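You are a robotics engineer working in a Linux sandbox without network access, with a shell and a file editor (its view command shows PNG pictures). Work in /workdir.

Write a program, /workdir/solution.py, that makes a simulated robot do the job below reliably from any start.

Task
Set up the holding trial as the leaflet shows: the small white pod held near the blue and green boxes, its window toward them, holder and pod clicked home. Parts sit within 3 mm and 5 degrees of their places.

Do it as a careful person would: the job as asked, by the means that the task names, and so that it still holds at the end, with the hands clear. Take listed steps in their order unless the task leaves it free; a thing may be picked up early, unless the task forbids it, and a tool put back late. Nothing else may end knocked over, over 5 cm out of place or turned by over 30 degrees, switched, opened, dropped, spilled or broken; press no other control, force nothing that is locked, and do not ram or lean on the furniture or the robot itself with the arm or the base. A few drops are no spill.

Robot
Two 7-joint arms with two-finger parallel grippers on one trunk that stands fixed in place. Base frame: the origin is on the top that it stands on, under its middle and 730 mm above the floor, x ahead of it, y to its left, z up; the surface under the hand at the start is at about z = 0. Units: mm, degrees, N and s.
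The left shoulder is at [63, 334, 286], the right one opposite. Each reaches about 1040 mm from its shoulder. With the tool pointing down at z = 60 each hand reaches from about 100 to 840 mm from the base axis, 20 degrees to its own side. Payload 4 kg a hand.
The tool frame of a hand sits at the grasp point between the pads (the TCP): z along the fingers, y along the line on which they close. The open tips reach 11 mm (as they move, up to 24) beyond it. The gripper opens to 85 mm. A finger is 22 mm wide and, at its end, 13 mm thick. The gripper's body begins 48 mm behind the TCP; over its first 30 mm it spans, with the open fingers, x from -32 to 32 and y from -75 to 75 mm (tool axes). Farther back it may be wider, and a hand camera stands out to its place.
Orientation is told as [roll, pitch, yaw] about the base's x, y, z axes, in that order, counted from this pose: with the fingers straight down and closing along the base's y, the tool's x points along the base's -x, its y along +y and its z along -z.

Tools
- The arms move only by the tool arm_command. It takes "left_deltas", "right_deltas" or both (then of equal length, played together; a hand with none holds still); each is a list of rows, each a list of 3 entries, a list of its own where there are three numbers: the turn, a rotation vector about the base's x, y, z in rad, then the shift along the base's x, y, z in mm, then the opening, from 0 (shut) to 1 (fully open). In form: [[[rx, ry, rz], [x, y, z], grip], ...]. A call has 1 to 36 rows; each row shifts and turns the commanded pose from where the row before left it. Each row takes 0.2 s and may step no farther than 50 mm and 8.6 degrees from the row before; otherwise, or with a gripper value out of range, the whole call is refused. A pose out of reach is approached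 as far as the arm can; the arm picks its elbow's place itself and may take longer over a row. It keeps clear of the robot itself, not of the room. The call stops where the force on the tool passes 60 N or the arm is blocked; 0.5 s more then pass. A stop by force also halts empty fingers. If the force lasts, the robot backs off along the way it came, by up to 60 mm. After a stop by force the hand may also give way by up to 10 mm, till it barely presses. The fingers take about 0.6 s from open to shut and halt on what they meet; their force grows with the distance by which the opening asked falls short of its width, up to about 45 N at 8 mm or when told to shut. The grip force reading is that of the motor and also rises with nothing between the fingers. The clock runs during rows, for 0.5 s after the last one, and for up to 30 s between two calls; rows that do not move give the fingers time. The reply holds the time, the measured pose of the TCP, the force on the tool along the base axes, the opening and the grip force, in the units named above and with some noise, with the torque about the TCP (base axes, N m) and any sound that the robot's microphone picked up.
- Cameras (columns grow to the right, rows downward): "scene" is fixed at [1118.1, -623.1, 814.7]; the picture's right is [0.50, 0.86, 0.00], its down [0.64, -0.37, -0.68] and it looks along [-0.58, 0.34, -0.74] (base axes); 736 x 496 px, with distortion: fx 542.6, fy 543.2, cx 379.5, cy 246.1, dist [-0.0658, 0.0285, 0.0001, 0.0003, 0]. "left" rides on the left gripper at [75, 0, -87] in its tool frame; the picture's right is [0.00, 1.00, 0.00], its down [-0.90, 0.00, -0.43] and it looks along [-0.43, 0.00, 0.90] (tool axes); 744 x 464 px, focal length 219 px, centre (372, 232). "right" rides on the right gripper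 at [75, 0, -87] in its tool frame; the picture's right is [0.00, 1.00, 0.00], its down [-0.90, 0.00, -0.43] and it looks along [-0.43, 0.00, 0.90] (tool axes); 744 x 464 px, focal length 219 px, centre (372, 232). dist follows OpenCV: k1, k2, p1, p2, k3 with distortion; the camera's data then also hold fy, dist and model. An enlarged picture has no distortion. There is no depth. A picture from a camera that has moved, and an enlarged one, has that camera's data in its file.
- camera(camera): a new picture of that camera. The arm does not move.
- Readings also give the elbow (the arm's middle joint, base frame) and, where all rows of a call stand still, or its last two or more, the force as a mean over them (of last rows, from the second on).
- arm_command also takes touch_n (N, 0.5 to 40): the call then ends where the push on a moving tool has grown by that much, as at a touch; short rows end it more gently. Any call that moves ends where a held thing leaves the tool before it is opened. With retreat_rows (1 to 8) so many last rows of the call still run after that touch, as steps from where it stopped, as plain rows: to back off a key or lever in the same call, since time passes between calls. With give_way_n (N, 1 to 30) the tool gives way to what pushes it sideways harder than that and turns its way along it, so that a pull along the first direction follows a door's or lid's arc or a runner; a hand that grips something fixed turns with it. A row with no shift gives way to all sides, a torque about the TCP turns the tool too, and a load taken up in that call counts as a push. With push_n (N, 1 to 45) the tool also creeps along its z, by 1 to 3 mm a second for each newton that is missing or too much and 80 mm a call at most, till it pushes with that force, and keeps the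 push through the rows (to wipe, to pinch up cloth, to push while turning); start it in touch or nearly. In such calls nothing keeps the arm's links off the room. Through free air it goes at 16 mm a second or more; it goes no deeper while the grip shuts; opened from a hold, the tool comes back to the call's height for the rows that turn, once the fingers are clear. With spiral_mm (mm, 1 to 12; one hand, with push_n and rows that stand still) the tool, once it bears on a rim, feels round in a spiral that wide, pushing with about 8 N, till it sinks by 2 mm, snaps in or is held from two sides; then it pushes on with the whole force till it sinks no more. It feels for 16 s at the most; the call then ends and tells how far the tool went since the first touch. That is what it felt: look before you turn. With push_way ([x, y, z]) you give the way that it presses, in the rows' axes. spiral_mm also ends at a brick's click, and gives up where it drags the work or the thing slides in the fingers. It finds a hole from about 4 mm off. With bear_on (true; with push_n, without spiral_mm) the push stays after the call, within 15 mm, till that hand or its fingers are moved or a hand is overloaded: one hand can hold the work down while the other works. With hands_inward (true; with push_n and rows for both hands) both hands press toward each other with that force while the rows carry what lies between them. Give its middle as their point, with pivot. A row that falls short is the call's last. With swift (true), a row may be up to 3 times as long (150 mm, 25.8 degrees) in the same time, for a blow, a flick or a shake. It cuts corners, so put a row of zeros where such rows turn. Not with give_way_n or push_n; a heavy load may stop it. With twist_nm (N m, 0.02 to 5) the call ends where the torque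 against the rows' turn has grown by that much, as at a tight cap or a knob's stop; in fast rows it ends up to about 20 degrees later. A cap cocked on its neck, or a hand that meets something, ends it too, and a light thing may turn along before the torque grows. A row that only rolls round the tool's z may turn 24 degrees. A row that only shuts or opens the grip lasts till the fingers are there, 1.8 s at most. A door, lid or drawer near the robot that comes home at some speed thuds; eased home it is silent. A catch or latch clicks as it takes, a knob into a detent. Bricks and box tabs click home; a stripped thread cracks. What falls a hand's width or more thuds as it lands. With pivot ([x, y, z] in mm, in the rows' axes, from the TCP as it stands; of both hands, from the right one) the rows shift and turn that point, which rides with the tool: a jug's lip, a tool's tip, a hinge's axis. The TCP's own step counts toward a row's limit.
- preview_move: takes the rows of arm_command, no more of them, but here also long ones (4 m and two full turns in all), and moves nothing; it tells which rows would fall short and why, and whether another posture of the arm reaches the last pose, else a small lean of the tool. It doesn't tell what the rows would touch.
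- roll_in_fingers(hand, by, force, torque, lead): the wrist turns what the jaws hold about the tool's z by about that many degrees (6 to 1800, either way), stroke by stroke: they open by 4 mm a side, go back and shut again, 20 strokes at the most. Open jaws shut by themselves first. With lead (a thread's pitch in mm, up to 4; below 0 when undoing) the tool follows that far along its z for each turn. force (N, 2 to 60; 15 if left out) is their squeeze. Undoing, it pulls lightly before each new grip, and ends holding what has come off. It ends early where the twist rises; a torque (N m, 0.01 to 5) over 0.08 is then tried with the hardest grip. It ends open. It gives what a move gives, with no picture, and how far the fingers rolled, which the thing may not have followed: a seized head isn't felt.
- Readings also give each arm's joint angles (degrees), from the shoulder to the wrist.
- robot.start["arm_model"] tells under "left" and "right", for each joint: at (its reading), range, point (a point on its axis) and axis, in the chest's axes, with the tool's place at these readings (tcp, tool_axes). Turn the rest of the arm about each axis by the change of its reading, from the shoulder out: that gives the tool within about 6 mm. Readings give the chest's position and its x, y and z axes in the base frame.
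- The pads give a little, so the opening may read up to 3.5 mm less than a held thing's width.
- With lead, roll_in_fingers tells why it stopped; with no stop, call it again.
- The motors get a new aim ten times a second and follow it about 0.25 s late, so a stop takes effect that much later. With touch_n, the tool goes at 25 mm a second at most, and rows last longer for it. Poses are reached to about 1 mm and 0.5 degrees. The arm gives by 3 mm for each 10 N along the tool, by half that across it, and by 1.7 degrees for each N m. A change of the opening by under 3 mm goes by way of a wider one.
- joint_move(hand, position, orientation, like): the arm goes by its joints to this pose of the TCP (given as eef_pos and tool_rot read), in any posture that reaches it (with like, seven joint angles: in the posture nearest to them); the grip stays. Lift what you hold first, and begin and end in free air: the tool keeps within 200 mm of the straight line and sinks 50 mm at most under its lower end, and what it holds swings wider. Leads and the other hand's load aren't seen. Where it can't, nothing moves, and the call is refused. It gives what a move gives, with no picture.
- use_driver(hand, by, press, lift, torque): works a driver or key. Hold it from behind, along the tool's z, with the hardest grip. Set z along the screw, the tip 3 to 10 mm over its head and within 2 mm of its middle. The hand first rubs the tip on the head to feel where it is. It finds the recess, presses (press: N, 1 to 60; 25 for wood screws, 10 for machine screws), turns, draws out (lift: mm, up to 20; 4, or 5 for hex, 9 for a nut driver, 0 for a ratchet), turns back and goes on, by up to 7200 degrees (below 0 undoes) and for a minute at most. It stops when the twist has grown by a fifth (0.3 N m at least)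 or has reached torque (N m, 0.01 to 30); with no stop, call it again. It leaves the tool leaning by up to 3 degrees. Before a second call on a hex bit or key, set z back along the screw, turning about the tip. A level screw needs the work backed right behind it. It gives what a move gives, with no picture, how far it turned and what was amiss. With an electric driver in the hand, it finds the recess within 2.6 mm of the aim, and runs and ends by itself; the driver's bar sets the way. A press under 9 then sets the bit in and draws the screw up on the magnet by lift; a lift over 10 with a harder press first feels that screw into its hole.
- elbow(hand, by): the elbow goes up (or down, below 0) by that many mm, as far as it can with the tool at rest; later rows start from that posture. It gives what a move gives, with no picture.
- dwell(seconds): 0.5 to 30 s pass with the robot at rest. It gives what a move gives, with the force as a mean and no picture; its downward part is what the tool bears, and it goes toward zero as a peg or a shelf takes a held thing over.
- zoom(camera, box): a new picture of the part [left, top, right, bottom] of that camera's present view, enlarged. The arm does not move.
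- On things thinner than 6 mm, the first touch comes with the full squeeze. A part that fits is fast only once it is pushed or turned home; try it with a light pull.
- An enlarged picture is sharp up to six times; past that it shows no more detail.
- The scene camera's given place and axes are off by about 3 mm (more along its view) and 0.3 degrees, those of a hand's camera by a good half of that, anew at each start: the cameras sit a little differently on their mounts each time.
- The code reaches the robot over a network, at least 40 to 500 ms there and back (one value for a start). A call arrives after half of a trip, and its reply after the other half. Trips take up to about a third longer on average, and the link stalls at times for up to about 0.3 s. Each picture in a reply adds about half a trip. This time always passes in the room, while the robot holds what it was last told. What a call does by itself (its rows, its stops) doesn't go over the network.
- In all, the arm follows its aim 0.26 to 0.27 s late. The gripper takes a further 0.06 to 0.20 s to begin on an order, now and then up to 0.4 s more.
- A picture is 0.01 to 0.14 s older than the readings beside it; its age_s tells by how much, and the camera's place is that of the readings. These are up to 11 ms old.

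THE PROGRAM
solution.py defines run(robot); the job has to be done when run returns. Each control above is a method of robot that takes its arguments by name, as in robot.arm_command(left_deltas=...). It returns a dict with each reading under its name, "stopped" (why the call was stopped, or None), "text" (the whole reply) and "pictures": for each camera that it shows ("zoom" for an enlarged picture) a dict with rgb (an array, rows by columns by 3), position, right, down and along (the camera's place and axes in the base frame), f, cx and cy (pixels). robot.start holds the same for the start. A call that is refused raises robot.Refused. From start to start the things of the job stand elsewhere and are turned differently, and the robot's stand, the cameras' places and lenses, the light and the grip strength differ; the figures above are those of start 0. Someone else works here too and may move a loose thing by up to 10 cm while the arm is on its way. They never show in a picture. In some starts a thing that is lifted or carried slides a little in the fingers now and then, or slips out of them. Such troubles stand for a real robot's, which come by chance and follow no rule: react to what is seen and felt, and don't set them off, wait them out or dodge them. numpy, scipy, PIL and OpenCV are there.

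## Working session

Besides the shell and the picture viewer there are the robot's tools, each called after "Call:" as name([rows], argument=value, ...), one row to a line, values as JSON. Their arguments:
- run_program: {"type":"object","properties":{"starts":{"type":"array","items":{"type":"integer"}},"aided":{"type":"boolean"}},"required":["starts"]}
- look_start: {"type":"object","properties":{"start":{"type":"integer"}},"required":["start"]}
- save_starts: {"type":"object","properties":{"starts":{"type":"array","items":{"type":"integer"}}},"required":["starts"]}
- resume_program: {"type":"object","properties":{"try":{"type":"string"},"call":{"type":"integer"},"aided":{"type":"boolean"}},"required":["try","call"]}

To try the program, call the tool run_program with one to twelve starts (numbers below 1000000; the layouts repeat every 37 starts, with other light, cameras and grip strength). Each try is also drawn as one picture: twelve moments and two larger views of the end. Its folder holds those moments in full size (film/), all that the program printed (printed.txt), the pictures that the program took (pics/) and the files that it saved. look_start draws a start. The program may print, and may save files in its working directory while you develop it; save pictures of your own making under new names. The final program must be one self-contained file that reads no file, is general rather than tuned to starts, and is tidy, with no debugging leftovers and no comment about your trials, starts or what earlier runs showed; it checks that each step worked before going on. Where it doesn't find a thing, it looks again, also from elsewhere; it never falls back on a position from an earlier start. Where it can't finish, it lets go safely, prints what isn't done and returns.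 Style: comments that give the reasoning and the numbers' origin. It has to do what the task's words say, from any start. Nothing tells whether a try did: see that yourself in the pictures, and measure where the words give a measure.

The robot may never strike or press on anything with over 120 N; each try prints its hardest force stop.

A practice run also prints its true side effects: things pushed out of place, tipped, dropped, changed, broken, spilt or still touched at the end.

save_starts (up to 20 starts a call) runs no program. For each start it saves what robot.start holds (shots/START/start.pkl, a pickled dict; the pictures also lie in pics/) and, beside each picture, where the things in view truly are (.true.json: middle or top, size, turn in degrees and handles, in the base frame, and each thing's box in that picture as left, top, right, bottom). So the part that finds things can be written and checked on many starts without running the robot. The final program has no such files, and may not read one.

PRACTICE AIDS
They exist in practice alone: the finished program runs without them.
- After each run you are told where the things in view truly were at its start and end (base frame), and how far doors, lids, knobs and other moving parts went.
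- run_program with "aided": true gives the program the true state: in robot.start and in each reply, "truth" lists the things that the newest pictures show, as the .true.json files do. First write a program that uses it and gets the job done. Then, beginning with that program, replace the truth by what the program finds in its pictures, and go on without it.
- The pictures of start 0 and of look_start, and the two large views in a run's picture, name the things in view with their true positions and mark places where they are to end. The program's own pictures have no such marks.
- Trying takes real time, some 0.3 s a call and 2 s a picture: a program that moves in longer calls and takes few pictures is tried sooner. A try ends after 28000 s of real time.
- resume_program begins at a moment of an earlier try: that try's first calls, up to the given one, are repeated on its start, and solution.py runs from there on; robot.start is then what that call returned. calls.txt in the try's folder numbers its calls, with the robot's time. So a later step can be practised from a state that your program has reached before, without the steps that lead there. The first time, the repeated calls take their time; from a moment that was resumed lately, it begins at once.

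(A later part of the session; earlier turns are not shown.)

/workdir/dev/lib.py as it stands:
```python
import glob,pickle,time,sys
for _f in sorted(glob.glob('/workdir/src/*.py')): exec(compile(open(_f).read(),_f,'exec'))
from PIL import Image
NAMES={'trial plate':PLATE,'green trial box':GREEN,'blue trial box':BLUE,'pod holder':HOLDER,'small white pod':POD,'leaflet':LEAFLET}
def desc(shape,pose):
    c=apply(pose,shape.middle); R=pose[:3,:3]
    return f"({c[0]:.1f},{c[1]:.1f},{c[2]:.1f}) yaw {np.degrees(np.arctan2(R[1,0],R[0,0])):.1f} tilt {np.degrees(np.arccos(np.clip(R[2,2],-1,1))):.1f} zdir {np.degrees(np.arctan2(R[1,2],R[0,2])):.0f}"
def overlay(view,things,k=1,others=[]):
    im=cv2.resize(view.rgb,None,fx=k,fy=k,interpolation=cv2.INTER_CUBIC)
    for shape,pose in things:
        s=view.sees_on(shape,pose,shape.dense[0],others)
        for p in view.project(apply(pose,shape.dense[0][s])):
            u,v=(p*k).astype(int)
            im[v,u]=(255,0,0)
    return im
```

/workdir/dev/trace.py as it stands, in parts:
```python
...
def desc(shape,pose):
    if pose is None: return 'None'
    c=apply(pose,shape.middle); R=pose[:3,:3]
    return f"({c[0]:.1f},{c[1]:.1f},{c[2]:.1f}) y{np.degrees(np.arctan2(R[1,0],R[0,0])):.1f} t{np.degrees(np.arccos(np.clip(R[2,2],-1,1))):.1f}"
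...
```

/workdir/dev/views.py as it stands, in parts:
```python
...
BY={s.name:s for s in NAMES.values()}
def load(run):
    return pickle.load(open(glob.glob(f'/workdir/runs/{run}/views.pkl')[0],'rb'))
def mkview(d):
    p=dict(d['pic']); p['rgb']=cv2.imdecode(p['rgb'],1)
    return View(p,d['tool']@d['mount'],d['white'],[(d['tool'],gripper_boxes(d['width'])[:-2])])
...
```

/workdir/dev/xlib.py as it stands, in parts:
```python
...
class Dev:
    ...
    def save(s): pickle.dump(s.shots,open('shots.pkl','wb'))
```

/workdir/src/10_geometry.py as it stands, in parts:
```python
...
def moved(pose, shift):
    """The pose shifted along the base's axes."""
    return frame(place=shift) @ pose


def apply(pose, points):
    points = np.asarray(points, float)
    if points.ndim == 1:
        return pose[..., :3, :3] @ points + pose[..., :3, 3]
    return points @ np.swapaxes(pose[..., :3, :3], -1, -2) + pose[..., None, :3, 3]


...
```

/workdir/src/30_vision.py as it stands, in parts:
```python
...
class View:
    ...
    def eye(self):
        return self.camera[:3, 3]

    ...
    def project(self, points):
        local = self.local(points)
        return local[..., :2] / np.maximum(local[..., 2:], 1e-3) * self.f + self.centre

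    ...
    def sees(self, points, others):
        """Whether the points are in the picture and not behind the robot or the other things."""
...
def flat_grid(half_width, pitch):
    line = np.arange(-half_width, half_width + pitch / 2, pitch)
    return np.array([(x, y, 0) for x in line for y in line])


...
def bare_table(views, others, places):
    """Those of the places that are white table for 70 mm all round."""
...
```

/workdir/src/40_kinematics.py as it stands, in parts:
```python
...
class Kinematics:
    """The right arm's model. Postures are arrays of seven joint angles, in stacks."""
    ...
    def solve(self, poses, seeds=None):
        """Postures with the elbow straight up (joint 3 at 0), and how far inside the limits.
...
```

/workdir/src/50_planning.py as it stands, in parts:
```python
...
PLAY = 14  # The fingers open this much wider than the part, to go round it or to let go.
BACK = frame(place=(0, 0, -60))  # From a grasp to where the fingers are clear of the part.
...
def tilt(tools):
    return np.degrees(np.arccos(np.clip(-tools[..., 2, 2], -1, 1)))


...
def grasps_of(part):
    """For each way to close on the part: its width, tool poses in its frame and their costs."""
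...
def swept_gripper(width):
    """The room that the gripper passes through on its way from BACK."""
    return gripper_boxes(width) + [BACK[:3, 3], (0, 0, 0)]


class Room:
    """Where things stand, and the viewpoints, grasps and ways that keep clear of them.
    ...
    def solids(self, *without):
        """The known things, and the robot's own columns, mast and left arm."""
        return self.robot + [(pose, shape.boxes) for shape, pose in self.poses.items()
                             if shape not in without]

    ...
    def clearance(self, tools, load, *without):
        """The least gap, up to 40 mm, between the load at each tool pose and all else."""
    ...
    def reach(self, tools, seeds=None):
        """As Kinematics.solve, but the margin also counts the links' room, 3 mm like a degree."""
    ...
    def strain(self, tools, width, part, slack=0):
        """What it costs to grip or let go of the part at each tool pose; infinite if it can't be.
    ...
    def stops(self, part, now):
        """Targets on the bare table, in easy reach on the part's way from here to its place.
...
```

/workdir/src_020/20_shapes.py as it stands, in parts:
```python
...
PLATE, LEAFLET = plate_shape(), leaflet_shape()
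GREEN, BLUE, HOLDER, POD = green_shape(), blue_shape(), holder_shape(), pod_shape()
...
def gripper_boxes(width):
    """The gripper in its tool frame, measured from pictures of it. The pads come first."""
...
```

```bash
cd /workdir && sed -n '/STEP pod/,$p' runs/021_start32/log.txt | grep -v "posture fix" | cut -c1-200
```

```text
 357.7 c162 STEP pod
 381.9 c175   search pod v[32, 33] m0.43 e250 iv1.5 (284.2,14.0,29.7) y-108.6 t0.4 T(284, 14, 30) y-107 t0 rival m0.36 e179  12s
 381.9 c175   transfer w38 tilt 0->0 tip [-10.   0.  28.] to (472.9,-239.7,122.0) y135.1 t0.3 q [[57, 37, 0, 110, 1, 33, 14], [11, 27, 0, 104, 0, 49, -55]] 3s
 396.4 c181   confirm pod v34 m0.55 iv0.70 moved [0.5 1.1] (283.8,13.8,29.7) y-107.6 t0.2 T(284, 14, 30) y-107 t0
 405.0 c187   hold v35 m0.71 change [ 0.5 -0.1  0.5] [ 0.1  0.3 -0.1] (284.3,14.6,59.6) y-107.4 t0.4 T(285, 15, 60) y-107 t0 5s
 405.0 c188     arm_command {} heard thud stopped in row 18 : the held thing left the tool; the comm [346.4, -60.0, 226.7] w 0.0 
 411.1 c188 !! SETBACK in carry : stopped in row 18 (right hand): the held thing left the tool; the commanded pose is now the measured one
 416.8 c191 overview (0,)
 459.4 c216   search pod v[36, 37, 38, 39] m0.50 e448 iv2.0 (376.7,6.0,19.8) y-46.8 t89.5 T(377, 6, 19) y-46 t90 rival m0.47 e440  35s
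 459.4 c216 STEP blue box
 496.6 c227 STEP holder
 516.6 c239 STEP pod
 536.6 c250   search pod v[44, 45] m0.49 e305 iv1.4 (377.1,7.0,18.6) y-46.3 t89.0 T(377, 6, 19) y-46 t90 rival m0.43 e228  7s
 536.6 c250   transfer: none 1 0s
 536.6 c250   transfer w28 tilt 1->0 tip [ 0.  4. 28.] to (282.0,7.8,19.0) y60.0 t90.0 q [[47, 41, 0, 104, 1, 34, -4], [56, 37, 0, 114, 0, 29, 94]] 0s
 555.5 c257   confirm pod v46 m0.52 iv0.31 moved [0.5 0.1] (376.8,6.6,18.5) y-46.4 t88.9 T(377, 6, 19) y-46 t90
 564.1 c263   hold v47 m0.71 change [-0.5  0.1 -0.1] [ 0.1 -0.6  0.2] (378.5,4.8,48.5) y-46.7 t89.4 T(378, 5, 49) y-47 t90 3s
 574.1 c267   hold v48 m0.68 change [-0.1 -0.   0.2] [ 0.1 -0.1  0. ] (282.9,8.2,39.1) y60.1 t90.2 T(283, 8, 40) y60 t90 5s
 576.8 c269     arm_command {'touch_n': 3} heard None stopped in row 11 : the force on the tool changed by as mu [284.2, 6.5, 38.2] w 28.0 
 584.5 c271 STEP pod
 608.6 c284   search pod v[49, 50] m0.46 e268 iv1.4 (283.4,7.6,18.7) y60.8 t91.3 T(283, 7, 19) y60 t90 rival m0.41 e212  7s
 623.2 c289   search pod v[49, 50, 51] m0.52 e481 iv2.1 (283.3,7.5,18.5) y61.0 t89.8 T(283, 7, 19) y60 t90 rival m0.41 e323  11s
 623.2 c289   transfer: none 1 1s
 623.2 c289   transfer w28 tilt 0->0 tip [ 0.  4. 28.] to (282.0,7.8,19.0) y-120.0 t90.0 q [[56, 37, 0, 115, -1, 28, -84], [57, 37, 0, 114, 0, 29, 93]] 1s
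 643.6 c295   confirm pod v52 m0.62 iv0.33 moved [0.6 0.7] (283.1,7.3,19.1) y60.5 t89.2 T(283, 7, 19) y60 t90
 645.0 c297     arm_command {'touch_n': 6} heard None stopped in row 12 : the force on the tool changed by as mu [285.5, 6.0, 59.0] w 41.6 
 649.4 c298 !! SETBACK in pick : the fingers met something on their way round the pod
 649.4 c298 overview (0,)
 694.1 c323   search pod v[53, 54, 55, 56] m0.44 e436 iv2.5 (284.9,-47.6,19.2) y62.2 t88.7 T(285, -48, 19) y61 t90 rival m0.38 e294  22s
 694.1 c323 STEP blue box
 740.5 c335 STEP holder
 761.1 c347 STEP pod
 782.8 c359   search pod v[61, 62] m0.46 e265 iv1.4 (286.7,-49.4,18.6) y62.1 t85.9 T(285, -48, 19) y61 t90 rival m0.49 e253  5s
 795.3 c364   search pod v[61, 62, 63] m0.57 e501 iv1.9 (284.9,-48.0,18.6) y61.6 t89.8 T(285, -48, 19) y61 t90 rival m0.41 e326  8s
 795.3 c364   transfer: none 1 0s
 795.3 c364   transfer w28 tilt 0->0 tip [ 0.  4. 28.] to (282.0,47.8,19.0) y60.0 t90.0 q [[51, 34, 0, 122, 0, 25, -79], [59, 39, 0, 108, 0, 33, -89]] 1s
 812.8 c370   confirm pod v64 m0.57 iv0.33 moved [0.4 0.1] (284.8,-47.9,18.3) y61.4 t89.8 T(285, -48, 19) y61 t90
 821.9 c376   hold v65 m0.64 change [ 0.2 -0.   7.4] [-0.1 -2.6  0.1] (285.6,-48.2,40.4) y61.4 t87.3 T(285, -48, 41) y61 t88 3s
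 827.1 c379   hold v66 m0.68 change [ 0.  -0.  -0.1] [-0.1  0.   0.1] (281.9,48.9,38.0) y59.8 t90.0 T(282, 49, 38) y60 t91 3s
 830.4 c381     arm_command {'touch_n': 3} heard None stopped in row 11 : the force on the tool changed by as mu [282.7, 48.4, 46.8] w 28.0 
 838.1 c383 STEP pod
 863.8 c395   search pod v[67, 68] m0.45 e250 iv1.4 (281.6,49.8,16.4) y60.8 t90.3 T(283, 48, 19) y60 t90 rival m0.40 e215  5s
 881.4 c401   search pod v[67, 68, 69] m0.51 e411 iv1.9 (282.5,48.1,19.3) y59.7 t88.7 T(283, 48, 19) y60 t90 rival m0.41 e288  7s
 881.4 c401   transfer: none 1 0s
 881.4 c401   transfer w28 tilt 1->0 tip [ 0.  4. 28.] to (282.0,47.8,19.0) y60.0 t90.0 q [[58, 39, 0, 107, -2, 34, 93], [59, 39, 0, 108, 0, 33, 91]] 1s
 901.6 c408   confirm pod v70 m0.56 iv0.31 moved [1.  0.8] (282.5,48.1,18.3) y59.7 t89.5 T(283, 48, 19) y60 t90
 911.1 c414   hold v71 m0.65 change [ 0.2  0.1 -0.2] [-0.  -0.2  0.1] (282.2,48.4,47.7) y59.5 t89.7 T(282, 49, 48) y59 t90 3s
 916.6 c417   hold v72 m0.65 change [-0.  0.  0.] [ 0. -0.  0.] (282.8,47.8,38.7) y60.0 t89.8 T(283, 48, 39) y60 t90 3s
 919.5 c419     arm_command {'touch_n': 3} heard None stopped in row 11 : the force on the tool changed by as mu [284.7, 46.1, 38.7] w 28.2 
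 927.3 c421 STEP pod
 948.9 c433   search pod v[73, 74] m0.44 e254 iv1.4 (281.9,47.2,18.7) y60.2 t88.7 T(282, 47, 19) y60 t90 rival m0.40 e196  5s
 961.6 c438   search pod v[73, 74, 75] m0.48 e426 iv2.1 (282.2,47.2,18.9) y60.0 t89.4 T(282, 47, 19) y60 t90 rival m0.38 e266  6s
 961.6 c438   transfer: none 1 0s
 961.6 c438   transfer w28 tilt 1->0 tip [ 0.  4. 28.] to (282.0,47.8,19.0) y60.0 t90.0 q [[59, 39, 0, 107, -1, 33, -88], [59, 39, 0, 108, 0, 33, -89]] 1s
 976.4 c444   confirm pod v76 m0.73 iv0.33 moved [0.7 0.4] (282.1,47.6,18.4) y60.1 t89.0 T(282, 47, 19) y60 t90
 985.6 c450   hold v77 m0.72 change [ 0.   0.3 -0.3] [-0.  -0.6  0.1] (281.3,46.4,48.5) y60.2 t88.4 T(282, 47, 49) y60 t90 3s
 990.3 c453   hold v78 m0.72 change [ 0.2 -0.2 -0.2] [0.  0.1 0. ] (281.3,47.7,39.5) y60.1 t90.1 T(281, 48, 40) y60 t92 3s
 993.1 c455     arm_command {'touch_n': 3} heard None stopped in row 11 : the force on the tool changed by as mu [281.6, 47.5, 39.6] w 28.1 
1000.9 c457 STEP pod
1026.6 c469   search pod v[79, 80] m0.41 e189 iv1.2 (282.2,49.1,20.7) y61.0 t89.7 T(282, 49, 19) y60 t90 rival m0.38 e160  8s
1047.0 c475   search pod v[79, 80, 81] m0.45 e333 iv1.8 (282.3,49.2,19.7) y61.6 t90.5 T(282, 49, 19) y60 t90 rival m0.42 e290  7s
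1064.6 c481   search pod v[79, 80, 81, 82] m0.51 e553 iv2.6 (282.6,49.1,18.9) y61.7 t89.6 T(282, 49, 19) y60 t90 rival m0.37 e330  8s
1064.6 c481   transfer: none 1 0s
1064.6 c481   transfer w28 tilt 1->0 tip [ 0.  4. 28.] to (282.0,47.8,19.0) y-120.0 t90.0 q [[59, 39, 0, 108, -1, 32, 94], [60, 39, 0, 108, 0, 33, -90]] 1s
1095.8 c489   confirm pod v83 m0.60 iv0.31 moved [0.8 0.8] (282.7,49.1,18.1) y61.0 t89.9 T(282, 49, 19) y60 t90
1105.3 c495   hold v84 m0.65 change [-0.2  0.1 -0.2] [ 0.3  0.1 -0.3] (283.5,50.0,48.3) y61.3 t89.8 T(283, 50, 49) y61 t90 3s
1105.3 c496     arm_command {} heard None stopped in row 36 : the held thing left the tool; the comm [279.8, 48.7, 64.6] w 0.2 
1115.0 c496 !! SETBACK in carry : stopped in row 36 (right hand): the held thing left the tool; the commanded pose is now the measured one
1120.7 c499 overview (0,)
1171.5 c523   search pod v[85, 86, 87, 88] m0.59 e525 iv1.8 (278.9,49.7,18.4) y-101.0 t89.1 T(280, 49, 19) y-101 t90 rival m0.55 e503  15s
1171.5 c523 STEP blue box
1211.1 c535 STEP holder
1230.9 c546 STEP pod
1257.5 c559   search pod v[93, 94] m0.38 e174 iv1.3 (279.5,48.2,20.2) y-103.1 t86.6 T(280, 49, 19) y-101 t90 rival m0.38 e173  5s
1257.5 c559   search pod v[93, 94] m0.40 e202 iv1.4 (280.1,48.0,19.0) y77.6 t89.2 T(280, 49, 19) y-101 t90 rival m0.40 e199 {'askew': True} 7s
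1288.2 c566   search pod v[93, 94, 95] m0.43 e333 iv2.0 (280.2,48.5,19.1) y-101.9 t90.3 T(280, 49, 19) y-101 t90 rival m0.39 e264  6s
1288.2 c566   transfer w28 tilt 60->30 tip [-0. -1. 50.] to (473.1,-240.0,122.4) y135.1 t0.3 q [[31, 72, 0, 66, -36, 94, 152], [21, 45, 0, 75, 12, 88, 21]] 1s
1312.9 c574   confirm pod v96 m0.56 iv0.52 moved [0.6 0.6] (280.0,48.6,18.5) y-101.4 t90.6 T(280, 49, 19) y-101 t90
1321.9 c580   hold v97 m0.43 change [0.2 0.1 0.2] [-0.  -0.1  0. ] (279.5,47.8,48.3) y-101.6 t90.5 T(280, 48, 49) y-102 t90 3s
1338.8 c585   hold v98 m0.70 change [-0.1  0.1  0.3] [-0.1 -0.4  0.2] (474.5,-241.3,179.5) y134.8 t0.3 T(475, -241, 180) y135 t1 3s
1341.8 c587   confirm holde v99 m0.66 iv0.42 moved [0.3 0.3] (472.7,-239.6,73.2) y135.3 t0.3 T(473, -240, 73) y135 t0
1343.4 c589     arm_command {'touch_n': 5} heard None stopped in row 32 : the force on the tool changed by as mu [483.9, -231.2, 177.3] w 27.7 
1350.5 c590     arm_command {'push_n': 8, 'spiral_mm': 3} heard snap stopped in row 3 : it sank and bears again, or is held fro [483.6, -231.0, 162.9] w 27.7 [-0.2, 0.5, -13.5]
1355.0 c592   hold v100 m0.67 change [ 0.1 -0.1 -0.1] [-0.  -0.2 -0.1] (473.9,-240.0,122.2) y134.9 t0.8 T(474, -240, 122) y135 t1 3s
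1361.7 c597   push_home True snapped True err place [0.5 0. ] F [0.1, 0.7, 0.9]
1367.6 c601   confirm pod v101 m0.67 iv0.44 moved [0.7 0.7] (473.3,-239.3,122.4) y135.0 t0.3 T(473, -240, 122) y135 t0
1367.6 c601 STEP blue box
1392.9 c614 STEP pod
1412.8 c626 END {'green': ((545, -312, 30), 135.0, 0), 'blue ': ((536, -303, 74), 135.0, 0), 'holde': ((473, -239, 73), 135.0, 0), 'pod': ((473, -240, 122), 135.0, 0), 'leafl': ((326, -545, 133), 136.
```

```bash
cd /workdir && for s in 10 11; do sed -n '/STEP holder/,$p' runs/021_start$s/log.txt | grep -v "posture fix" | grep -E "confirm (holde|pod)|push_home|STEP|snap|pop|hold v" | cut -c1-170; echo; done
```

```text
 325.6 c142 STEP holder
 364.1 c160   confirm holde v31 m0.80 iv0.51 moved [0.5 0.3] (461.5,-223.1,60.6) y-92.4 t0.1 T(462, -223, 61) y-92 t0
 374.0 c166   hold v32 m0.80 change [ 0.1  0.1 -0.1] [ 0.3 -0.  -0.1] (462.3,-222.9,90.2) y-92.4 t0.4 T(462, -223, 90) y-92 t0 4s
 390.1 c171   hold v33 m0.77 change [ 0.2 -0.  -0.3] [-0.   0.1 -0. ] (542.7,-310.2,107.4) y134.6 t0.2 T(543, -311, 107) y135 t0 4s
 402.2 c178   hold v35 m0.77 change [ 0.  -0.1 -0. ] [ 0.2  0.  -0. ] (543.8,-309.0,78.3) y135.1 t1.2 T(544, -309, 78) y135 t1 5s
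 411.6 c186     arm_command {} heard snap None [544.5, -311.2, 110.3] w 45.2 
 413.8 c187   push_home True snapped True err place [0.8 0.5] F [-0.6, -2.1, -1.1]
 419.8 c191   confirm holde v36 m0.82 iv0.49 moved [0.8 0.8] (544.2,-310.3,72.9) y135.1 t0.8 T(544, -311, 73) y135 t1
 419.8 c191 STEP pod
 452.0 c209   confirm pod v39 m0.66 iv0.70 moved [0.6 0.7] (618.8,-216.5,29.7) y-143.4 t0.2 T(619, -216, 30) y-144 t0
 461.6 c215   hold v40 m0.58 change [-0.1  0.1  0.1] [0.2 0.1 0.1] (620.2,-218.0,58.2) y-143.3 t0.2 T(620, -218, 59) y-143 t0 3s
 471.4 c219   hold v41 m0.74 change [-0.1 -0.   0.1] [0.1 0.2 0. ] (544.4,-311.2,177.2) y134.9 t0.6 T(545, -311, 178) y135 t1 7s
 474.2 c221   confirm holde v42 m0.71 iv0.28 moved [0.6 0.2] (543.9,-310.8,72.9) y135.0 t1.0 T(544, -311, 73) y135 t1
 483.9 c224     arm_command {'touch_n': 5} heard snap stopped in row 4 : the force on the tool changed by as muc [552.4, -318.2, 143.1] w 38.1 
 486.5 c226   hold v43 m0.73 change [-0.1  0.   0. ] [-0.1 -0.   0. ] (544.8,-311.0,121.8) y134.8 t0.9 T(545, -311, 123) y135 t1 7s
 493.6 c231   push_home True snapped True err place [1.8 1.2] F [-2.5, 2.3, 0.6]
 499.7 c235   confirm pod v44 m0.81 iv0.61 moved [0.7 0.2] (545.4,-311.5,122.3) y135.0 t1.0 T(546, -312, 123) y135 t1
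 499.7 c235 STEP blue box
 520.4 c247 STEP pod
 545.5 c262   confirm pod v49 m0.72 iv0.37 moved [0.1 0.2] (545.9,-311.3,122.6) y135.0 t1.7 T(546, -312, 123) y135 t1
 552.9 c266     arm_command {} heard pop None [551.1, -320.7, 174.1] w 38.1 
 555.4 c268   hold v50 m0.77 change [-0.2  0.2  0.3] [ 0.  -0.1 -0. ] (544.3,-313.8,152.1) y135.0 t1.6 T(544, -314, 152) y135 t1 4s
 561.4 c271   hold v51 m0.80 change [-0.1  0.   0.2] [ 0. -0. -0.] (544.8,-312.5,179.3) y135.0 t1.0 T(545, -312, 180) y135 t1 3s
 564.6 c273   confirm holde v52 m0.63 iv0.19 moved [0.3 0.3] (544.0,-310.5,73.0) y135.1 t1.0 T(544, -311, 73) y135 t1
 574.2 c276     arm_command {'touch_n': 5} heard snap stopped in row 3 : the force on the tool changed by as muc [551.5, -317.3, 144.3] w 38.1 
 576.8 c278   hold v53 m0.70 change [ 0.  0. -0.] [-0. -0. -0.] (545.0,-310.7,122.1) y135.1 t0.8 T(545, -311, 123) y135 t1 3s
 583.7 c283   push_home True snapped True err place [1.6 0.9] F [-1.0, -1.4, 0.1]
 589.9 c287   confirm pod v54 m0.72 iv0.37 moved [0.7 0.2] (545.0,-310.3,122.2) y135.1 t0.7 T(545, -310, 122) y135 t1
 589.9 c287 STEP blue box
 607.9 c298 STEP pod

 325.0 c138 STEP holder
 365.2 c157   confirm holde v30 m0.82 iv0.51 moved [0.3 0.4] (397.7,-312.6,56.8) y-119.8 t0.4 T(398, -313, 57) y-120 t0
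 374.9 c163   hold v31 m0.76 change [-0.  -0.4 -0.4] [ 0.2  0.1 -0.1] (397.5,-313.0,87.6) y-119.8 t0.4 T(397, -313, 87) y-120 t0 5s
 391.7 c168   hold v32 m0.76 change [ 0.2  0.  -0. ] [-0.1  0.2 -0. ] (543.2,-312.7,107.4) y134.7 t0.3 T(544, -313, 107) y135 t0 6s
 409.9 c175   hold v34 m0.75 change [ 0.1 -0.1 -0. ] [0.1 0.1 0. ] (540.9,-310.7,79.3) y134.7 t2.1 T(541, -311, 79) y135 t2 4s
 418.9 c183     arm_command {} heard snap None [543.9, -310.7, 111.6] w 44.5 
 421.1 c184   push_home True snapped True err place [1.8 0.5] F [0.4, 0.5, -2.4]
 427.3 c188   confirm holde v35 m0.82 iv0.49 moved [0.8 0.5] (543.7,-310.8,73.1) y134.9 t0.4 T(544, -310, 74) y135 t0
 427.3 c188 STEP pod
 469.4 c208   confirm pod v38 m0.51 iv0.43 moved [0.2 0.5] (502.8,-71.1,34.2) y-112.0 t0.3 T(503, -71, 34) y-112 t0
 479.1 c214   hold v39 m0.74 change [-0.4 -0.3  0.5] [ 0.   0.4 -0.1] (503.0,-70.6,65.2) y-111.9 t0.2 T(503, -71, 66) y-112 t0 4s
 498.8 c219   hold v40 m0.78 change [ 0.3  0.1 -0.3] [0. 0. 0.] (540.5,-309.5,176.8) y134.6 t0.6 T(541, -309, 177) y135 t1 4s
 501.9 c221   confirm holde v41 m0.63 iv0.16 moved [0.4 0.1] (543.4,-310.5,73.2) y134.8 t0.5 T(544, -310, 74) y135 t0
 503.7 c223     arm_command {'touch_n': 5} heard snap None [549.9, -316.8, 144.4] w 38.0 
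 514.3 c226   hold v42 m0.73 change [ 0.  -0.  -0.1] [-0.  -0.1  0. ] (543.1,-310.4,122.9) y134.7 t0.2 T(543, -310, 123) y135 t0 3s
 521.4 c231   push_home True snapped True err place [1.4 0.4] F [2.4, -1.8, 0.4]
 527.5 c235   confirm pod v43 m0.71 iv0.39 moved [1.9 0.5] (543.4,-309.7,122.5) y134.8 t0.1 T(544, -309, 123) y135 t1
 527.5 c235 STEP blue box
 546.4 c246 STEP pod
 579.6 c263   confirm pod v48 m0.79 iv0.61 moved [0.4 0.3] (543.4,-309.2,122.9) y134.8 t0.5 T(544, -309, 123) y135 t1
 586.8 c267     arm_command {} heard pop None [550.3, -316.0, 172.8] w 38.1 
 589.3 c269   hold v49 m0.72 change [ 0.3 -0.2  0. ] [ 0.2  0.2 -0.1] (543.1,-308.7,152.1) y134.8 t0.5 T(543, -309, 152) y135 t0 3s
 594.7 c272   hold v50 m0.69 change [-0.1 -0.   0.1] [ 0.1  0.  -0. ] (543.7,-310.4,177.2) y134.8 t0.3 T(544, -311, 177) y135 t0 3s
 597.7 c274   confirm holde v51 m0.71 iv0.28 moved [1.4 0.7] (542.9,-309.6,73.3) y134.9 t0.2 T(543, -310, 73) y135 t1
 606.3 c277     arm_command {'push_n': 8, 'spiral_mm': 3} heard snap stopped in row 3 : it sank and bears again, or is held fro [552.4, -318.3, 143.0] w 38.1 [-0.7, -0.2,
 610.7 c279   hold v52 m0.76 change [-0.5 -0.  -0.2] [ 0. -1.  0.] (544.5,-310.2,122.6) y134.9 t1.7 T(545, -311, 122) y135 t1 5s
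 618.2 c284   push_home True snapped True err place [0.9 1.5] F [-0.9, 0.9, 0.6]
 624.2 c288   confirm pod v53 m0.81 iv0.61 moved [0.2 0.1] (544.4,-311.3,122.5) y134.9 t0.5 T(544, -311, 122) y135 t1
 624.2 c288 STEP blue box
 646.0 c300 STEP pod
```

```bash
cd /workdir && cat > dev/b1.py <<'E'
# map of the bare places, from the overview pictures of a run: RUN firstview [stateview]
exec(open('/workdir/dev/views.py').read().split("if __name__")[0])
def state(run,first,at):
    D=load(run); V=D['views']; room=Room(Kinematics(D['start']))
    views=[mkview(d) for d in V[first:first+4]]
    room.poses.update({BY[k]:p for k,p in V[first+4]['poses'].items()})
    places = (350, 50, 0) + flat_grid(640, 8); places = room.model.base + places[np.linalg.norm(places, axis=1) < 1000]
    room.bare=bare_table(views,room.solids(),places[::5])
    room.poses.clear(); room.poses.update({BY[k]:p for k,p in V[at]['poses'].items()})
    return room,views
def topmap(room,views):
    g=np.stack(np.meshgrid(np.arange(1000,-100,-2.),np.arange(400,-900,-2.),indexing='ij'),-1); P=np.concatenate([g,g[...,:1]*0],-1).reshape(-1,3)
    acc=np.zeros((len(P),3)); n=np.zeros(len(P))
    for v in views:
        s=v.sees(P,[]); px=np.clip(v.project(P),0,v.size-1).astype(int); acc+=s[:,None]*v.rgb[px[:,1],px[:,0]]; n+=s
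    im=(acc/np.maximum(n,1)[:,None]).reshape(g.shape[0],g.shape[1],3).astype(np.uint8).copy()
    f=lambda p:(int((400-p[1])/2),int((1000-p[0])/2))
    for p in room.bare: cv2.circle(im,f(p),1,(255,0,0),-1)
    for r in (300,620): cv2.circle(im,f(room.model.base),r//2,(0,160,255),1)
    return im
if __name__=='__main__':
    ims=[]
    for a in sys.argv[1:]:
        run,first=a.split(':'); ims.append(topmap(*state(run,int(first),int(first)+4)))
    while len(ims)%2: ims.append(ims[0]*0)
    Image.fromarray(np.vstack([np.hstack(ims[k:k+2]) for k in range(0,len(ims),2)])).save('/workdir/v.png')
E
export OMP_NUM_THREADS=1; python3 dev/b1.py 021_start32:0 021_start3:0 021_start9:0 021_start13:0
cat > /tmp/d32.py <<'E'
exec(open('/workdir/dev/b1.py').read().split("if __name__=='__main__':\n    ims")[0])
for first,at in ((36,46),(36,52),(53,70)):
    room,views=state('021_start32',first,at); p=room.poses[POD]; print(desc(POD,p))
    T=room.stops(POD,p); up=T[0][:,2,2]>0.9; print(np.unique(np.round(apply(T[0][up],POD.middle),-1),axis=0))
    for w,g,c in grasps_of(POD):
        s=room.strain(p@g,w,POD); a=np.isfinite(s); print(w,a.sum(),'place tilts',np.unique(np.round(tilt(g[a])),return_counts=True))
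        g=g[a&(tilt(g)<62)]
        if len(g): print('  feasible',np.isfinite(room.strain((T[0][up][:,None]@g).reshape(-1,4,4),w,POD)).sum())
E
python3 /tmp/d32.py
```

```text
(377.1,7.0,18.6) yaw -46.3 tilt 89.0 zdir 44
[[190. -20.  30.]
 [220.  70.  30.]
 [280.  10.  30.]]
28.0 141 place tilts (array([ 70.,  80.,  90., 100.]), array([31, 36, 40, 34]))
38.0 0 place tilts (array([], dtype=float64), array([], dtype=int64))
(283.3,7.5,18.5) yaw 61.0 tilt 89.8 zdir 151
[[190. -20.  30.]
 [220.  70.  30.]
 [280.  10.  30.]]
28.0 494 place tilts (array([ 70.,  80.,  90., 100., 110., 120., 130., 140., 150.]), array([60, 72, 80, 72, 62, 56, 50, 40,  2]))
38.0 0 place tilts (array([], dtype=float64), array([], dtype=int64))
(282.5,48.1,19.3) yaw 59.7 tilt 88.7 zdir 150
[[190. -60.  30.]
 [190.  60.  30.]
 [280.  50.  30.]]
28.0 504 place tilts (array([ 70.,  80.,  90., 100., 110., 120., 130., 140., 150.]), array([50, 74, 80, 72, 62, 56, 52, 40, 18]))
38.0 0 place tilts (array([], dtype=float64), array([], dtype=int64))
```

View /workdir/v.png

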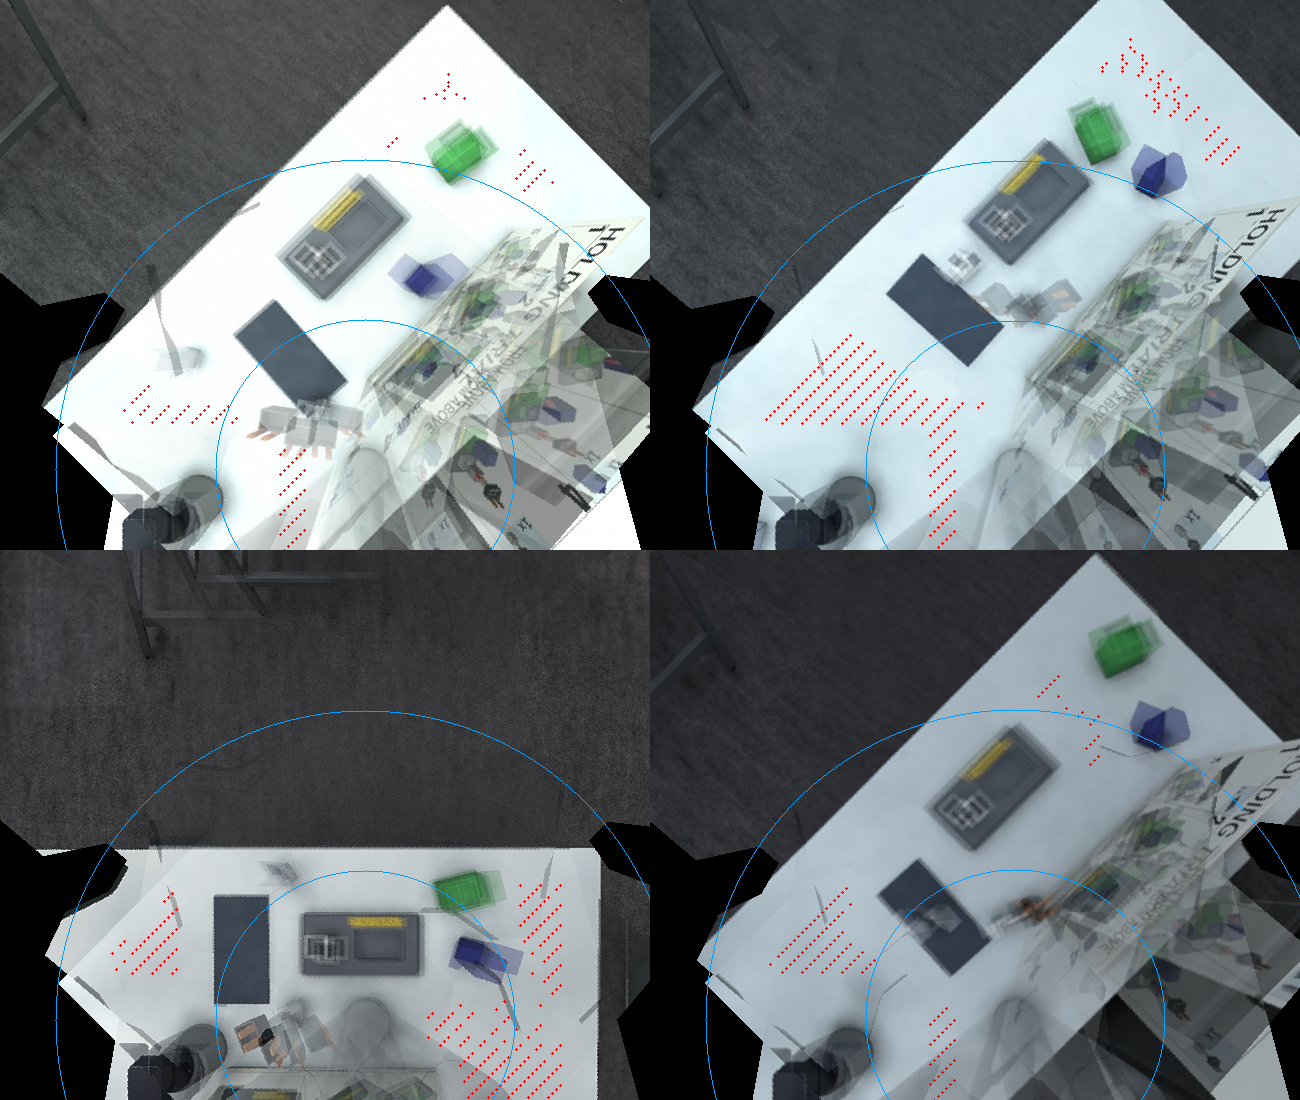

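```bash
cd /workdir && grep -v "posture fix" runs/021_start14/log.txt | sed -n '/STEP holder/,+12p' | head -14 | cut -c1-190; echo; grep -v "posture fix" runs/021_start28/log.txt | sed -n '/STEP green/,+22p' | head -26| cut -c1-190; echo; head -12 runs/021_start11/log.txt | cut -c1-200;  head -9 runs/021_start13/log.txt | cut -c1-200; grep -v "posture fix" runs/021_start9/log.txt | sed -n '/tilt 60->60/,+16p' | cut -c1-190
```

```text
 258.8 c111 STEP holder
 279.2 c123   search holde v[24, 25] m0.75 e843 iv1.3 (186.0,-262.0,56.5) y-61.5 t0.1 T(186, -262, 57) y-62 t0 rival m0.35 e412  14s
 279.2 c123   transfer: none 1 1s
 279.2 c123   transfer w35 tilt 20->20 tip [ 0. 11. 81.] to (185.8,-56.1,56.5) y-120.0 t0.0 q [[28, 20, 0, 137, 0, 44, 0], [42, 24, 0, 129, -31, 39, -45]] 2s
 295.0 c130   confirm holde v26 m0.71 iv0.59 moved [0.3 0.4] (186.0,-262.3,56.7) y-61.7 t0.2 T(186, -262, 57) y-62 t0
 303.8 c136   hold v27 m0.57 change [-0.3 -0.1 -0.1] [-0.5 -0.4  0.2] (185.2,-262.3,85.7) y-61.8 t0.7 T(185, -262, 86) y-62 t1 4s
 308.7 c137 !! SETBACK in check_grip : the holder is not squarely between the fingers
 309.8 c139     arm_command {'touch_n': 3} heard None stopped in row 2 : the force on the tool changed by as muc [202.3, -64.3, 117.8] w 4.1 
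 315.8 c141 STEP holder
 332.5 c152   search holde v[28, 29] m0.63 e831 iv1.3 (193.0,-40.3,56.1) y-120.0 t0.3 T(193, -41, 57) y-120 t0 rival m0.31 e428  7s
 332.5 c152   transfer w45 tilt 0->0 tip [ 0.  0. 71.] to (472.7,-239.5,72.6) y134.9 t0.0 q [[65, 23, 0, 127, 0, 30, -6], [12, 30, 0, 107, 0, 43, -57]] 1s
 344.8 c158   confirm holde v30 m0.76 iv0.54 moved [0.5 0.4] (193.1,-40.6,56.4) y-119.9 t0.6 T(193, -41, 57) y-120 t0
 354.0 c164   hold v31 m0.70 change [-0.2 -0.   3.5] [-0.  -0.1  0. ] (192.6,-41.4,82.2) y-119.7 t0.7 T(192, -42, 82) y-120 t1 5s

 129.1 c40 STEP green box
 150.0 c52   search green v[8, 9] m0.89 e1118 iv1.5 (865.4,-493.5,21.3) y65.2 t0.4 T(866, -494, 21) y65 t0 rival m0.87 e735  5s
 150.0 c52   transfer w28 tilt 20->20 tip [-28. -10.  39.] to (686.3,-453.3,30.0) y134.9 t0.0 q [[-12, 73, 0, 27, 5, 60, -15], [-21, 55, 0, 67, -23, 52, 79]] 1s
 167.8 c59   confirm green v10 m0.82 iv0.47 moved [0.6 0.1] (865.9,-493.8,21.4) y65.1 t0.4 T(866, -494, 21) y65 t0
 174.6 c62 !! SETBACK in check_grip : the green box is not squarely between the fingers
 181.0 c65 overview (0,)
 223.3 c90   search green v[11, 12, 13, 14] m0.81 e1473 iv2.2 (817.5,-542.5,20.0) y66.0 t0.1 T(818, -542, 21) y66 t0 rival m0.63 e1025  24s
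 223.3 c90 STEP green box
 259.3 c102   search green v[15, 16] m0.91 e1138 iv1.5 (818.3,-541.8,20.7) y65.7 t0.5 T(818, -542, 21) y66 t0 rival m0.90 e760  11s
 259.3 c102   transfer w28 tilt 20->20 tip [-28. -10.  39.] to (686.3,-453.3,30.0) y134.9 t0.0 q [[-17, 66, 0, 45, 3, 49, -9], [-21, 55, 0, 67, -23, 52, 79]] 1s
 277.1 c108   confirm green v17 m0.82 iv0.47 moved [0.7 0.3] (817.9,-542.1,21.2) y65.5 t0.4 T(818, -542, 21) y66 t0
 286.4 c114   hold v18 m0.81 change [ 0.2  0.1 -0.4] [-0.2  0.2  0.1] (817.8,-542.6,50.9) y65.5 t0.5 T(818, -543, 51) y66 t0 3s
 296.1 c118   hold v19 m0.82 change [ 0.  -0.1  0. ] [-0.1 -0.1 -0. ] (687.4,-453.3,55.1) y134.7 t0.1 T(687, -454, 55) y135 t1 5s
 298.5 c120   confirm plate v20 m0.89 iv0.66 moved [0.5 0.3] (661.0,-427.5,17.4) y134.9 t0.3 T(661, -428, 17) y135 t0
 300.1 c122     arm_command {'touch_n': 5} heard None stopped in row 19 : the force on the tool changed by as mu [708.1, -471.6, 69.5] w 28.3 
 305.7 c124   hold v21 m0.78 change [ 0.  0. -0.] [-0.1 -0.1 -0. ] (686.8,-453.4,30.7) y134.7 t0.2 T(687, -454, 30) y135 t0 4s
 305.7 c124   push_home True snapped False err place [0.8 0.3] F [0.6, 0.3, 0.1]
 313.0 c128   confirm green v22 m0.82 iv0.47 moved [0.4 0.2] (686.7,-453.5,30.1) y135.0 t0.1 T(687, -454, 30) y135 t0
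 313.0 c128 STEP blue box
 335.9 c140   search blue  v[23, 24] m0.88 e635 iv1.5 (696.3,-625.8,30.6) y-120.2 t0.3 T(697, -626, 31) y60 t0 rival m0.45 e241  8s
 335.9 c140   transfer w50 tilt 0->0 tip [ 0.  0. 31.] to (678.1,-445.0,74.1) y135.0 t0.1 q [[-25, 70, 0, 34, 0, 77, -5], [-11, 54, 0, 60, 0, 66, -124]] 4s
 349.6 c146   confirm blue  v25 m0.84 iv0.43 moved [0.8 0.8] (696.9,-625.7,31.1) y-119.9 t0.5 T(697, -626, 31) y60 t0
 358.9 c152   hold v26 m0.80 change [-0.2 -0.   0. ] [ 0.1 -0.3 -0. ] (695.6,-625.1,61.6) y-119.7 t0.8 T(696, -625, 62) y60 t0 3s

   3.4 c1 overview (0,)
   3.4 c2     posture fix [-42.  -5. -24.  10. -15.   3. 246.]
  17.8 c5     posture fix [35.  0.  0. -0. -0.  0.  0.]
  21.8 c8     posture fix [  70.   -0.    1.    0.   47.   -0. -228.]
  35.8 c11     posture fix [34.  0. -2. -0.  0.  0. -0.]
  39.9 c13   search plate v[0, 1, 2, 3] m0.89 e3454 iv3.7 (591.1,-356.4,12.6) y135.0 t0.2 T(590, -357, 17) y135 t0 rival m0.17 e-131  13s
  39.9 c13   search leafl v[0, 1, 2, 3] m0.63 e3296 iv2.5 (355.7,-584.3,97.4) y144.5 t59.8 T(378, -553, 133) y145 t0 rival m0.15 e60  32s
  39.9 c13   search green box nothing 4 keys T(784, -648, 21) y138 t0
  39.9 c13   search blue  v[0, 1, 2, 3] m0.76 e688 iv1.7 (665.7,-557.9,27.0) y116.5 t1.4 T(665, -560, 31) y116 t0 rival m0.49 e404  19s
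  39.9 c13   search holde v[0, 1, 2, 3] m0.52 e1066 iv2.2 (396.7,-313.3,53.6) y-119.7 t3.6 T(398, -313, 57) y-120 t0 rival m0.24 e502  38s
  39.9 c13   search pod v[0, 1, 2, 3] m0.57 e568 iv1.9 (502.5,-70.2,30.5) y-109.9 t1.8 T(503, -71, 34) y-112 t0 rival m0.35 e475  84s
 121.2 c35 calibrated [ 75.85   0.32 -89.73] (590.4,-357.3,17.1) y135.0 t0.0 T(590, -357, 17) y135 t0
   3.5 c1 overview (0,)
   3.5 c2     posture fix [-82.   8. -47.  -9. -17.   8. 261.]
  18.9 c5     posture fix [33.  0. -2. -0.  1. -0. -0.]
  23.3 c8     posture fix [  71.   -0.    2.    0.   46.    0. -228.]
  37.7 c11     posture fix [35.  0. -0. -0. -0.  0.  0.]
  42.1 c13   search plate v[0, 1, 2, 3] m0.80 e3444 iv4.0 (518.6,-283.3,18.0) y135.0 t0.3 T(520, -286, 17) y135 t0 rival m0.16 e-220  12s
  42.1 c13   search leafl v[0, 1, 2, 3] m0.57 e2506 iv2.4 (336.9,-610.3,100.3) y134.2 t60.2 T(362, -587, 133) y134 t0 rival m0.14 e51  41s
  42.1 c13   search green v[0, 1, 2, 3] m0.76 e1387 iv2.2 (780.7,-537.1,24.7) y-63.9 t1.6 T(782, -539, 21) y-65 t0 rival m0.76 e980  48s
  42.1 c13   search blue  v[0, 1, 2, 3] m0.63 e461 iv1.5 (623.8,-597.8,32.9) y67.6 t2.5 T(623, -600, 31) y67 t0 rival m0.58 e361  21s
 485.7 c208   transfer w45 tilt 60->60 tip [-5.  0. 83.] to (215.1,-253.5,72.5) y89.9 t0.1 q [[17, 51, 0, 110, -67, 65, -19], [-55, 46, 0, 141, -38, 54, 5]] 1s
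 501.8 c214   confirm holde v40 m0.81 iv0.50 moved [0.8 0.1] (321.9,44.9,56.5) y120.3 t0.4 T(322, 46, 57) y120 t0
 512.3 c220   hold v41 m0.47 change [-0.5  0.2  0.3] [-0.1 -1.3  0.2] (321.8,45.8,88.0) y120.3 t0.8 T(322, 46, 88) y120 t0 5s
 522.4 c224   hold v42 m0.72 change [-3.5  0.1  1.8] [-0.  -6.8  0.1] (214.6,-251.0,110.2) y90.1 t6.7 T(215, -254, 108) y90 t1 4s
 525.9 c226   confirm plate v43 m0.00 iv0.00 moved [0. 0.] (215.0,-320.0,17.0) y89.9 t0.1 T(215, -320, 17) y90 t0
 527.7 c228     arm_command {'touch_n': 5} heard None stopped in row 14 : the force on the tool changed by as mu [215.1, -275.3, 129.7] w 45.1 
 551.3 c232   hold v44 m0.77 change [-5.3  0.  -1.8] [ 0.1 -2.1 -0.2] (214.4,-250.1,91.5) y89.6 t2.9 T(216, -252, 90) y89 t4 3s
 551.3 c232   push_home False snapped False err place [19.3  2.9] F [-0.2, 0.6, 0.4]
 558.8 c236   hold v45 m0.63 change [-0.1 -0.1  0. ] [ 0.1  0.  -0.1] (214.9,-253.9,107.1) y89.9 t0.3 T(216, -256, 106) y89 t6 3s
 561.6 c238   confirm plate v46 m0.00 iv0.00 moved [0. 0.] (215.0,-320.0,17.0) y89.9 t0.1 T(215, -320, 17) y90 t0
 561.6 c238 !! SETBACK in insert : the holder has slid too far in the fingers
 572.7 c243   hold v47 m0.73 change [ 2.3 -0.4 -1.1] [ 0.3  4.2 -0.3] (203.7,47.2,74.0) y119.9 t4.2 T(204, 48, 74) y119 t5 3s
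 575.9 c245     arm_command {'touch_n': 3} heard None stopped in row 11 : the force on the tool changed by as mu [214.6, 27.8, 90.9] w 45.1 
 584.2 c247 overview (0,)
 630.1 c271   search leafl v[48, 49, 50, 51] m0.13 e46 iv0.1 (-98.2,-334.9,98.0) y-76.0 t60.0 T(-132, -263, 133) y90 t0 rival m0.13 e40  7s
 630.1 c271 overview (1,)
 697.9 c300   search leafl v[52, 53, 54, 55, 56] m0.09 e145 iv0.5 (-33.8,-364.1,104.1) y-77.4 t58.2 T(-132, -263, 133) y90 t0 rival m0.13 e37  13s
 821.1 c348   transfer w45 tilt 60->60 tip [-5.  0. 83.] to (215.1,-253.5,72.5) y89.9 t0.1 q [[23, 49, 0, 132, -83, 60, 0], [-55, 46, 0, 141, -38, 54, 5]] 1s
 844.2 c356   confirm holde v65 m0.83 iv0.50 moved [0.6 0.4] (204.1,47.9,56.5) y119.4 t0.1 T(204, 48, 57) y119 t0
 854.8 c362   hold v66 m0.67 change [ 0.  -0.1  0.2] [ 0.2 -0.2 -0.2] (203.8,48.6,87.1) y119.6 t0.1 T(204, 49, 88) y119 t0 3s
 866.7 c366   hold v67 m0.56 change [ 0.6  0.  -0.3] [ 0.1  0.9 -0. ] (214.0,-254.7,107.4) y90.0 t0.9 T(214, -254, 108) y90 t0 3s
 870.4 c368   confirm plate v68 m0.00 iv0.00 moved [0. 0.] (215.0,-320.0,17.0) y89.9 t0.1 T(215, -320, 17) y90 t0
 872.3 c370     arm_command {'touch_n': 5} heard None stopped in row 14 : the force on the tool changed by as mu [215.4, -279.2, 127.4] w 45.1 
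 875.9 c371     arm_command {'push_n': 8, 'spiral_mm': 3} heard None stopped in row 3 : it sank and bears again, or is held fro [216.3, -281.0, 115.0] w 44.8 [0.9, -2.0, -11.7]
 881.8 c373 !! SETBACK in measure_hold : the holder can't be made out in the hand
 894.3 c378   hold v70 m0.79 change [-1.  0.  1.] [ 0.  -0.1  0.1] (274.3,-544.1,76.7) y29.8 t0.1 T(274, -545, 77) y30 t1 3s
 897.4 c380     arm_command {'touch_n': 3} heard None stopped in row 11 : the force on the tool changed by as mu [251.6, -557.3, 93.8] w 44.8 
 905.7 c382 overview (0,)
 958.5 c408   search leafl v[71, 72, 73, 74] m0.23 e72 iv0.9 (-179.0,-277.1,93.1) y102.1 t59.6 T(-132, -263, 133) y90 t0 rival m0.15 e63  4s
 958.5 c408 overview (1,)
1024.1 c437   search leafl v[75, 76, 77, 78, 79] m0.14 e115 iv0.4 (-97.7,-370.4,99.8) y-67.1 t59.2 T(-132, -263, 133) y90 t0 rival m0.14 e43  8s
1024.1 c437 overview (2,)
1082.9 c461   search leafl v[80, 81, 82, 83] m0.26 e179 iv0.1 (-98.5,-364.0,98.5) y-75.4 t59.9 T(-132, -263, 133) y90 t0 rival m0.13 e43  7s
1082.9 c461 STEP blue box
```

```bash
cd /workdir && cat > /tmp/d13.py <<'E'
exec(open('/workdir/dev/b1.py').read().split("if __name__=='__main__':\n    ims")[0])
room,views=state('021_start13',0,28); p=room.poses[HOLDER]; print(desc(HOLDER,p),desc(LEAFLET,room.poses[LEAFLET]))
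for w,g,c in grasps_of(HOLDER):
    T=p@g; a=tilt(T)<62; T=T[a]
    hand = np.concatenate([gripper_boxes(w)[:2], swept_gripper(w + PLAY)])
    r=room.clearance(T,[(np.eye(4),hand)],HOLDER); T=T[r>2]; r=r[r>2]
    if not len(T): print(w,'no room'); continue
    jm=np.min([room.model.solve(x)[1] for x in (T,T@BACK,moved(T,30*Z))],0); lm=np.min([room.reach(x)[1] for x in (T,T@BACK,moved(T,30*Z))],0)
    for i in np.argsort(-lm)[:40:4]: print(w,round(tilt(T[i])),round(r[i],1),round(jm[i],1),round(lm[i],1),np.round(room.model.solve(T[i][None])[0][0]))
    print('jm ok',(jm>0).sum())
E
OMP_NUM_THREADS=1 python3 /tmp/d13.py; grep -E "transfer|leafl" runs/019_start13/log.txt | cut -c1-220 | head
```

```text
(271.5,-333.2,17.9) yaw 110.4 tilt 87.6 zdir -62 (336.9,-610.3,100.3) yaw 134.2 tilt 60.2 zdir 44
35.0 no room
45.0 8 8.2 -1.4 -1.4 [-13.  25.   0. 142. -18.  18. -32.]
45.0 8 8.0 -1.6 -1.6 [-13.  26.   0. 143. -19.  17. -31.]
45.0 8 7.9 -1.9 -1.9 [-13.  27.   0. 143. -20.  16. -30.]
45.0 8 7.7 -2.1 -2.1 [-13.  28.   0. 143. -21.  15. -29.]
45.0 8 7.6 -2.3 -2.3 [-13.  28.   0. 143. -23.  14. -27.]
45.0 8 6.1 -2.6 -2.6 [-13.  29.   0. 144. -25.  13. -25.]
45.0 8 2.8 -2.8 -2.8 [-13.  30.   0. 144. -27.  12. -23.]
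45.0 52 4.6 -5.1 -5.1 [ 65.  57.   0. 145.  71.  42. -26.]
45.0 52 12.2 -5.7 -5.7 [ 64.  55.   0. 146.  70.  43. -24.]
45.0 52 6.0 -6.2 -6.2 [ 63.  56.   0. 146.  73.  42. -27.]
jm ok 0
  43.0 c13   search leafl v[0, 1, 2, 3] m0.11 e-15 iv0.2 (662.9,-548.8,98.5) y45.4 t59.5 T(362, -587, 133) y134 t0 rival m0.10 e-42  7s
 149.0 c49   transfer w56 tilt 10->10 tip [ 0.  0. 21.] to (545.1,-312.1,30.0) y135.1 t0.0 q [[-13, 74, 0, 27, 8, 73, -54], [-3, 46, 0, 89, -8, 53, 143]] 2s
 256.8 c89   transfer w50 tilt 1->0 tip [ 0.  0. 31.] to (536.9,-303.4,74.5) y135.1 t0.3 q [[-25, 56, 0, 65, 1, 58, 2], [3, 36, 0, 98, 0, 46, 42]] 2s
 331.2 c127   transfer w45 tilt 48->40 tip [ 4.  0. 70.] to (472.6,-239.8,72.5) y135.1 t0.0 q [[-35, 51, 0, 115, -23, 61, -8], [43, 35, 0, 124, 68, 44, -148]] 1s
 558.1 c237   search leafl v[45, 46, 47, 48] m0.61 e2534 iv2.2 (316.8,-632.0,99.0) y138.6 t59.4 T(341, -604, 133) y138 t0 rival m0.18 e-186  3s
 639.6 c262   transfer w45 tilt 0->0 tip [ 0.  0. 71.] to (472.6,-239.8,72.5) y135.1 t0.0 q [[-21, 31, 0, 109, 0, 40, 111], [12, 30, 0, 108, 0, 42, -57]] 2s
 739.0 c306   transfer w38 tilt 0->0 tip [-10.   0.  28.] to (473.0,-239.7,122.0) y135.0 t0.2 q [[34, 25, 0, 140, -1, 15, -82], [11, 27, 0, 104, 0, 49, -56]] 2s
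 862.9 c362 END {'green': ((545, -312, 30), 135.0, 0), 'blue ': ((536, -303, 74), 135.0, 0), 'holde': ((473, -239, 73), 135.0, 0), 'pod': ((473, -240, 122), 135.0, 0), 'leafl': ((341, -604, 133), 138.0, 0), 'plate': ((52
```

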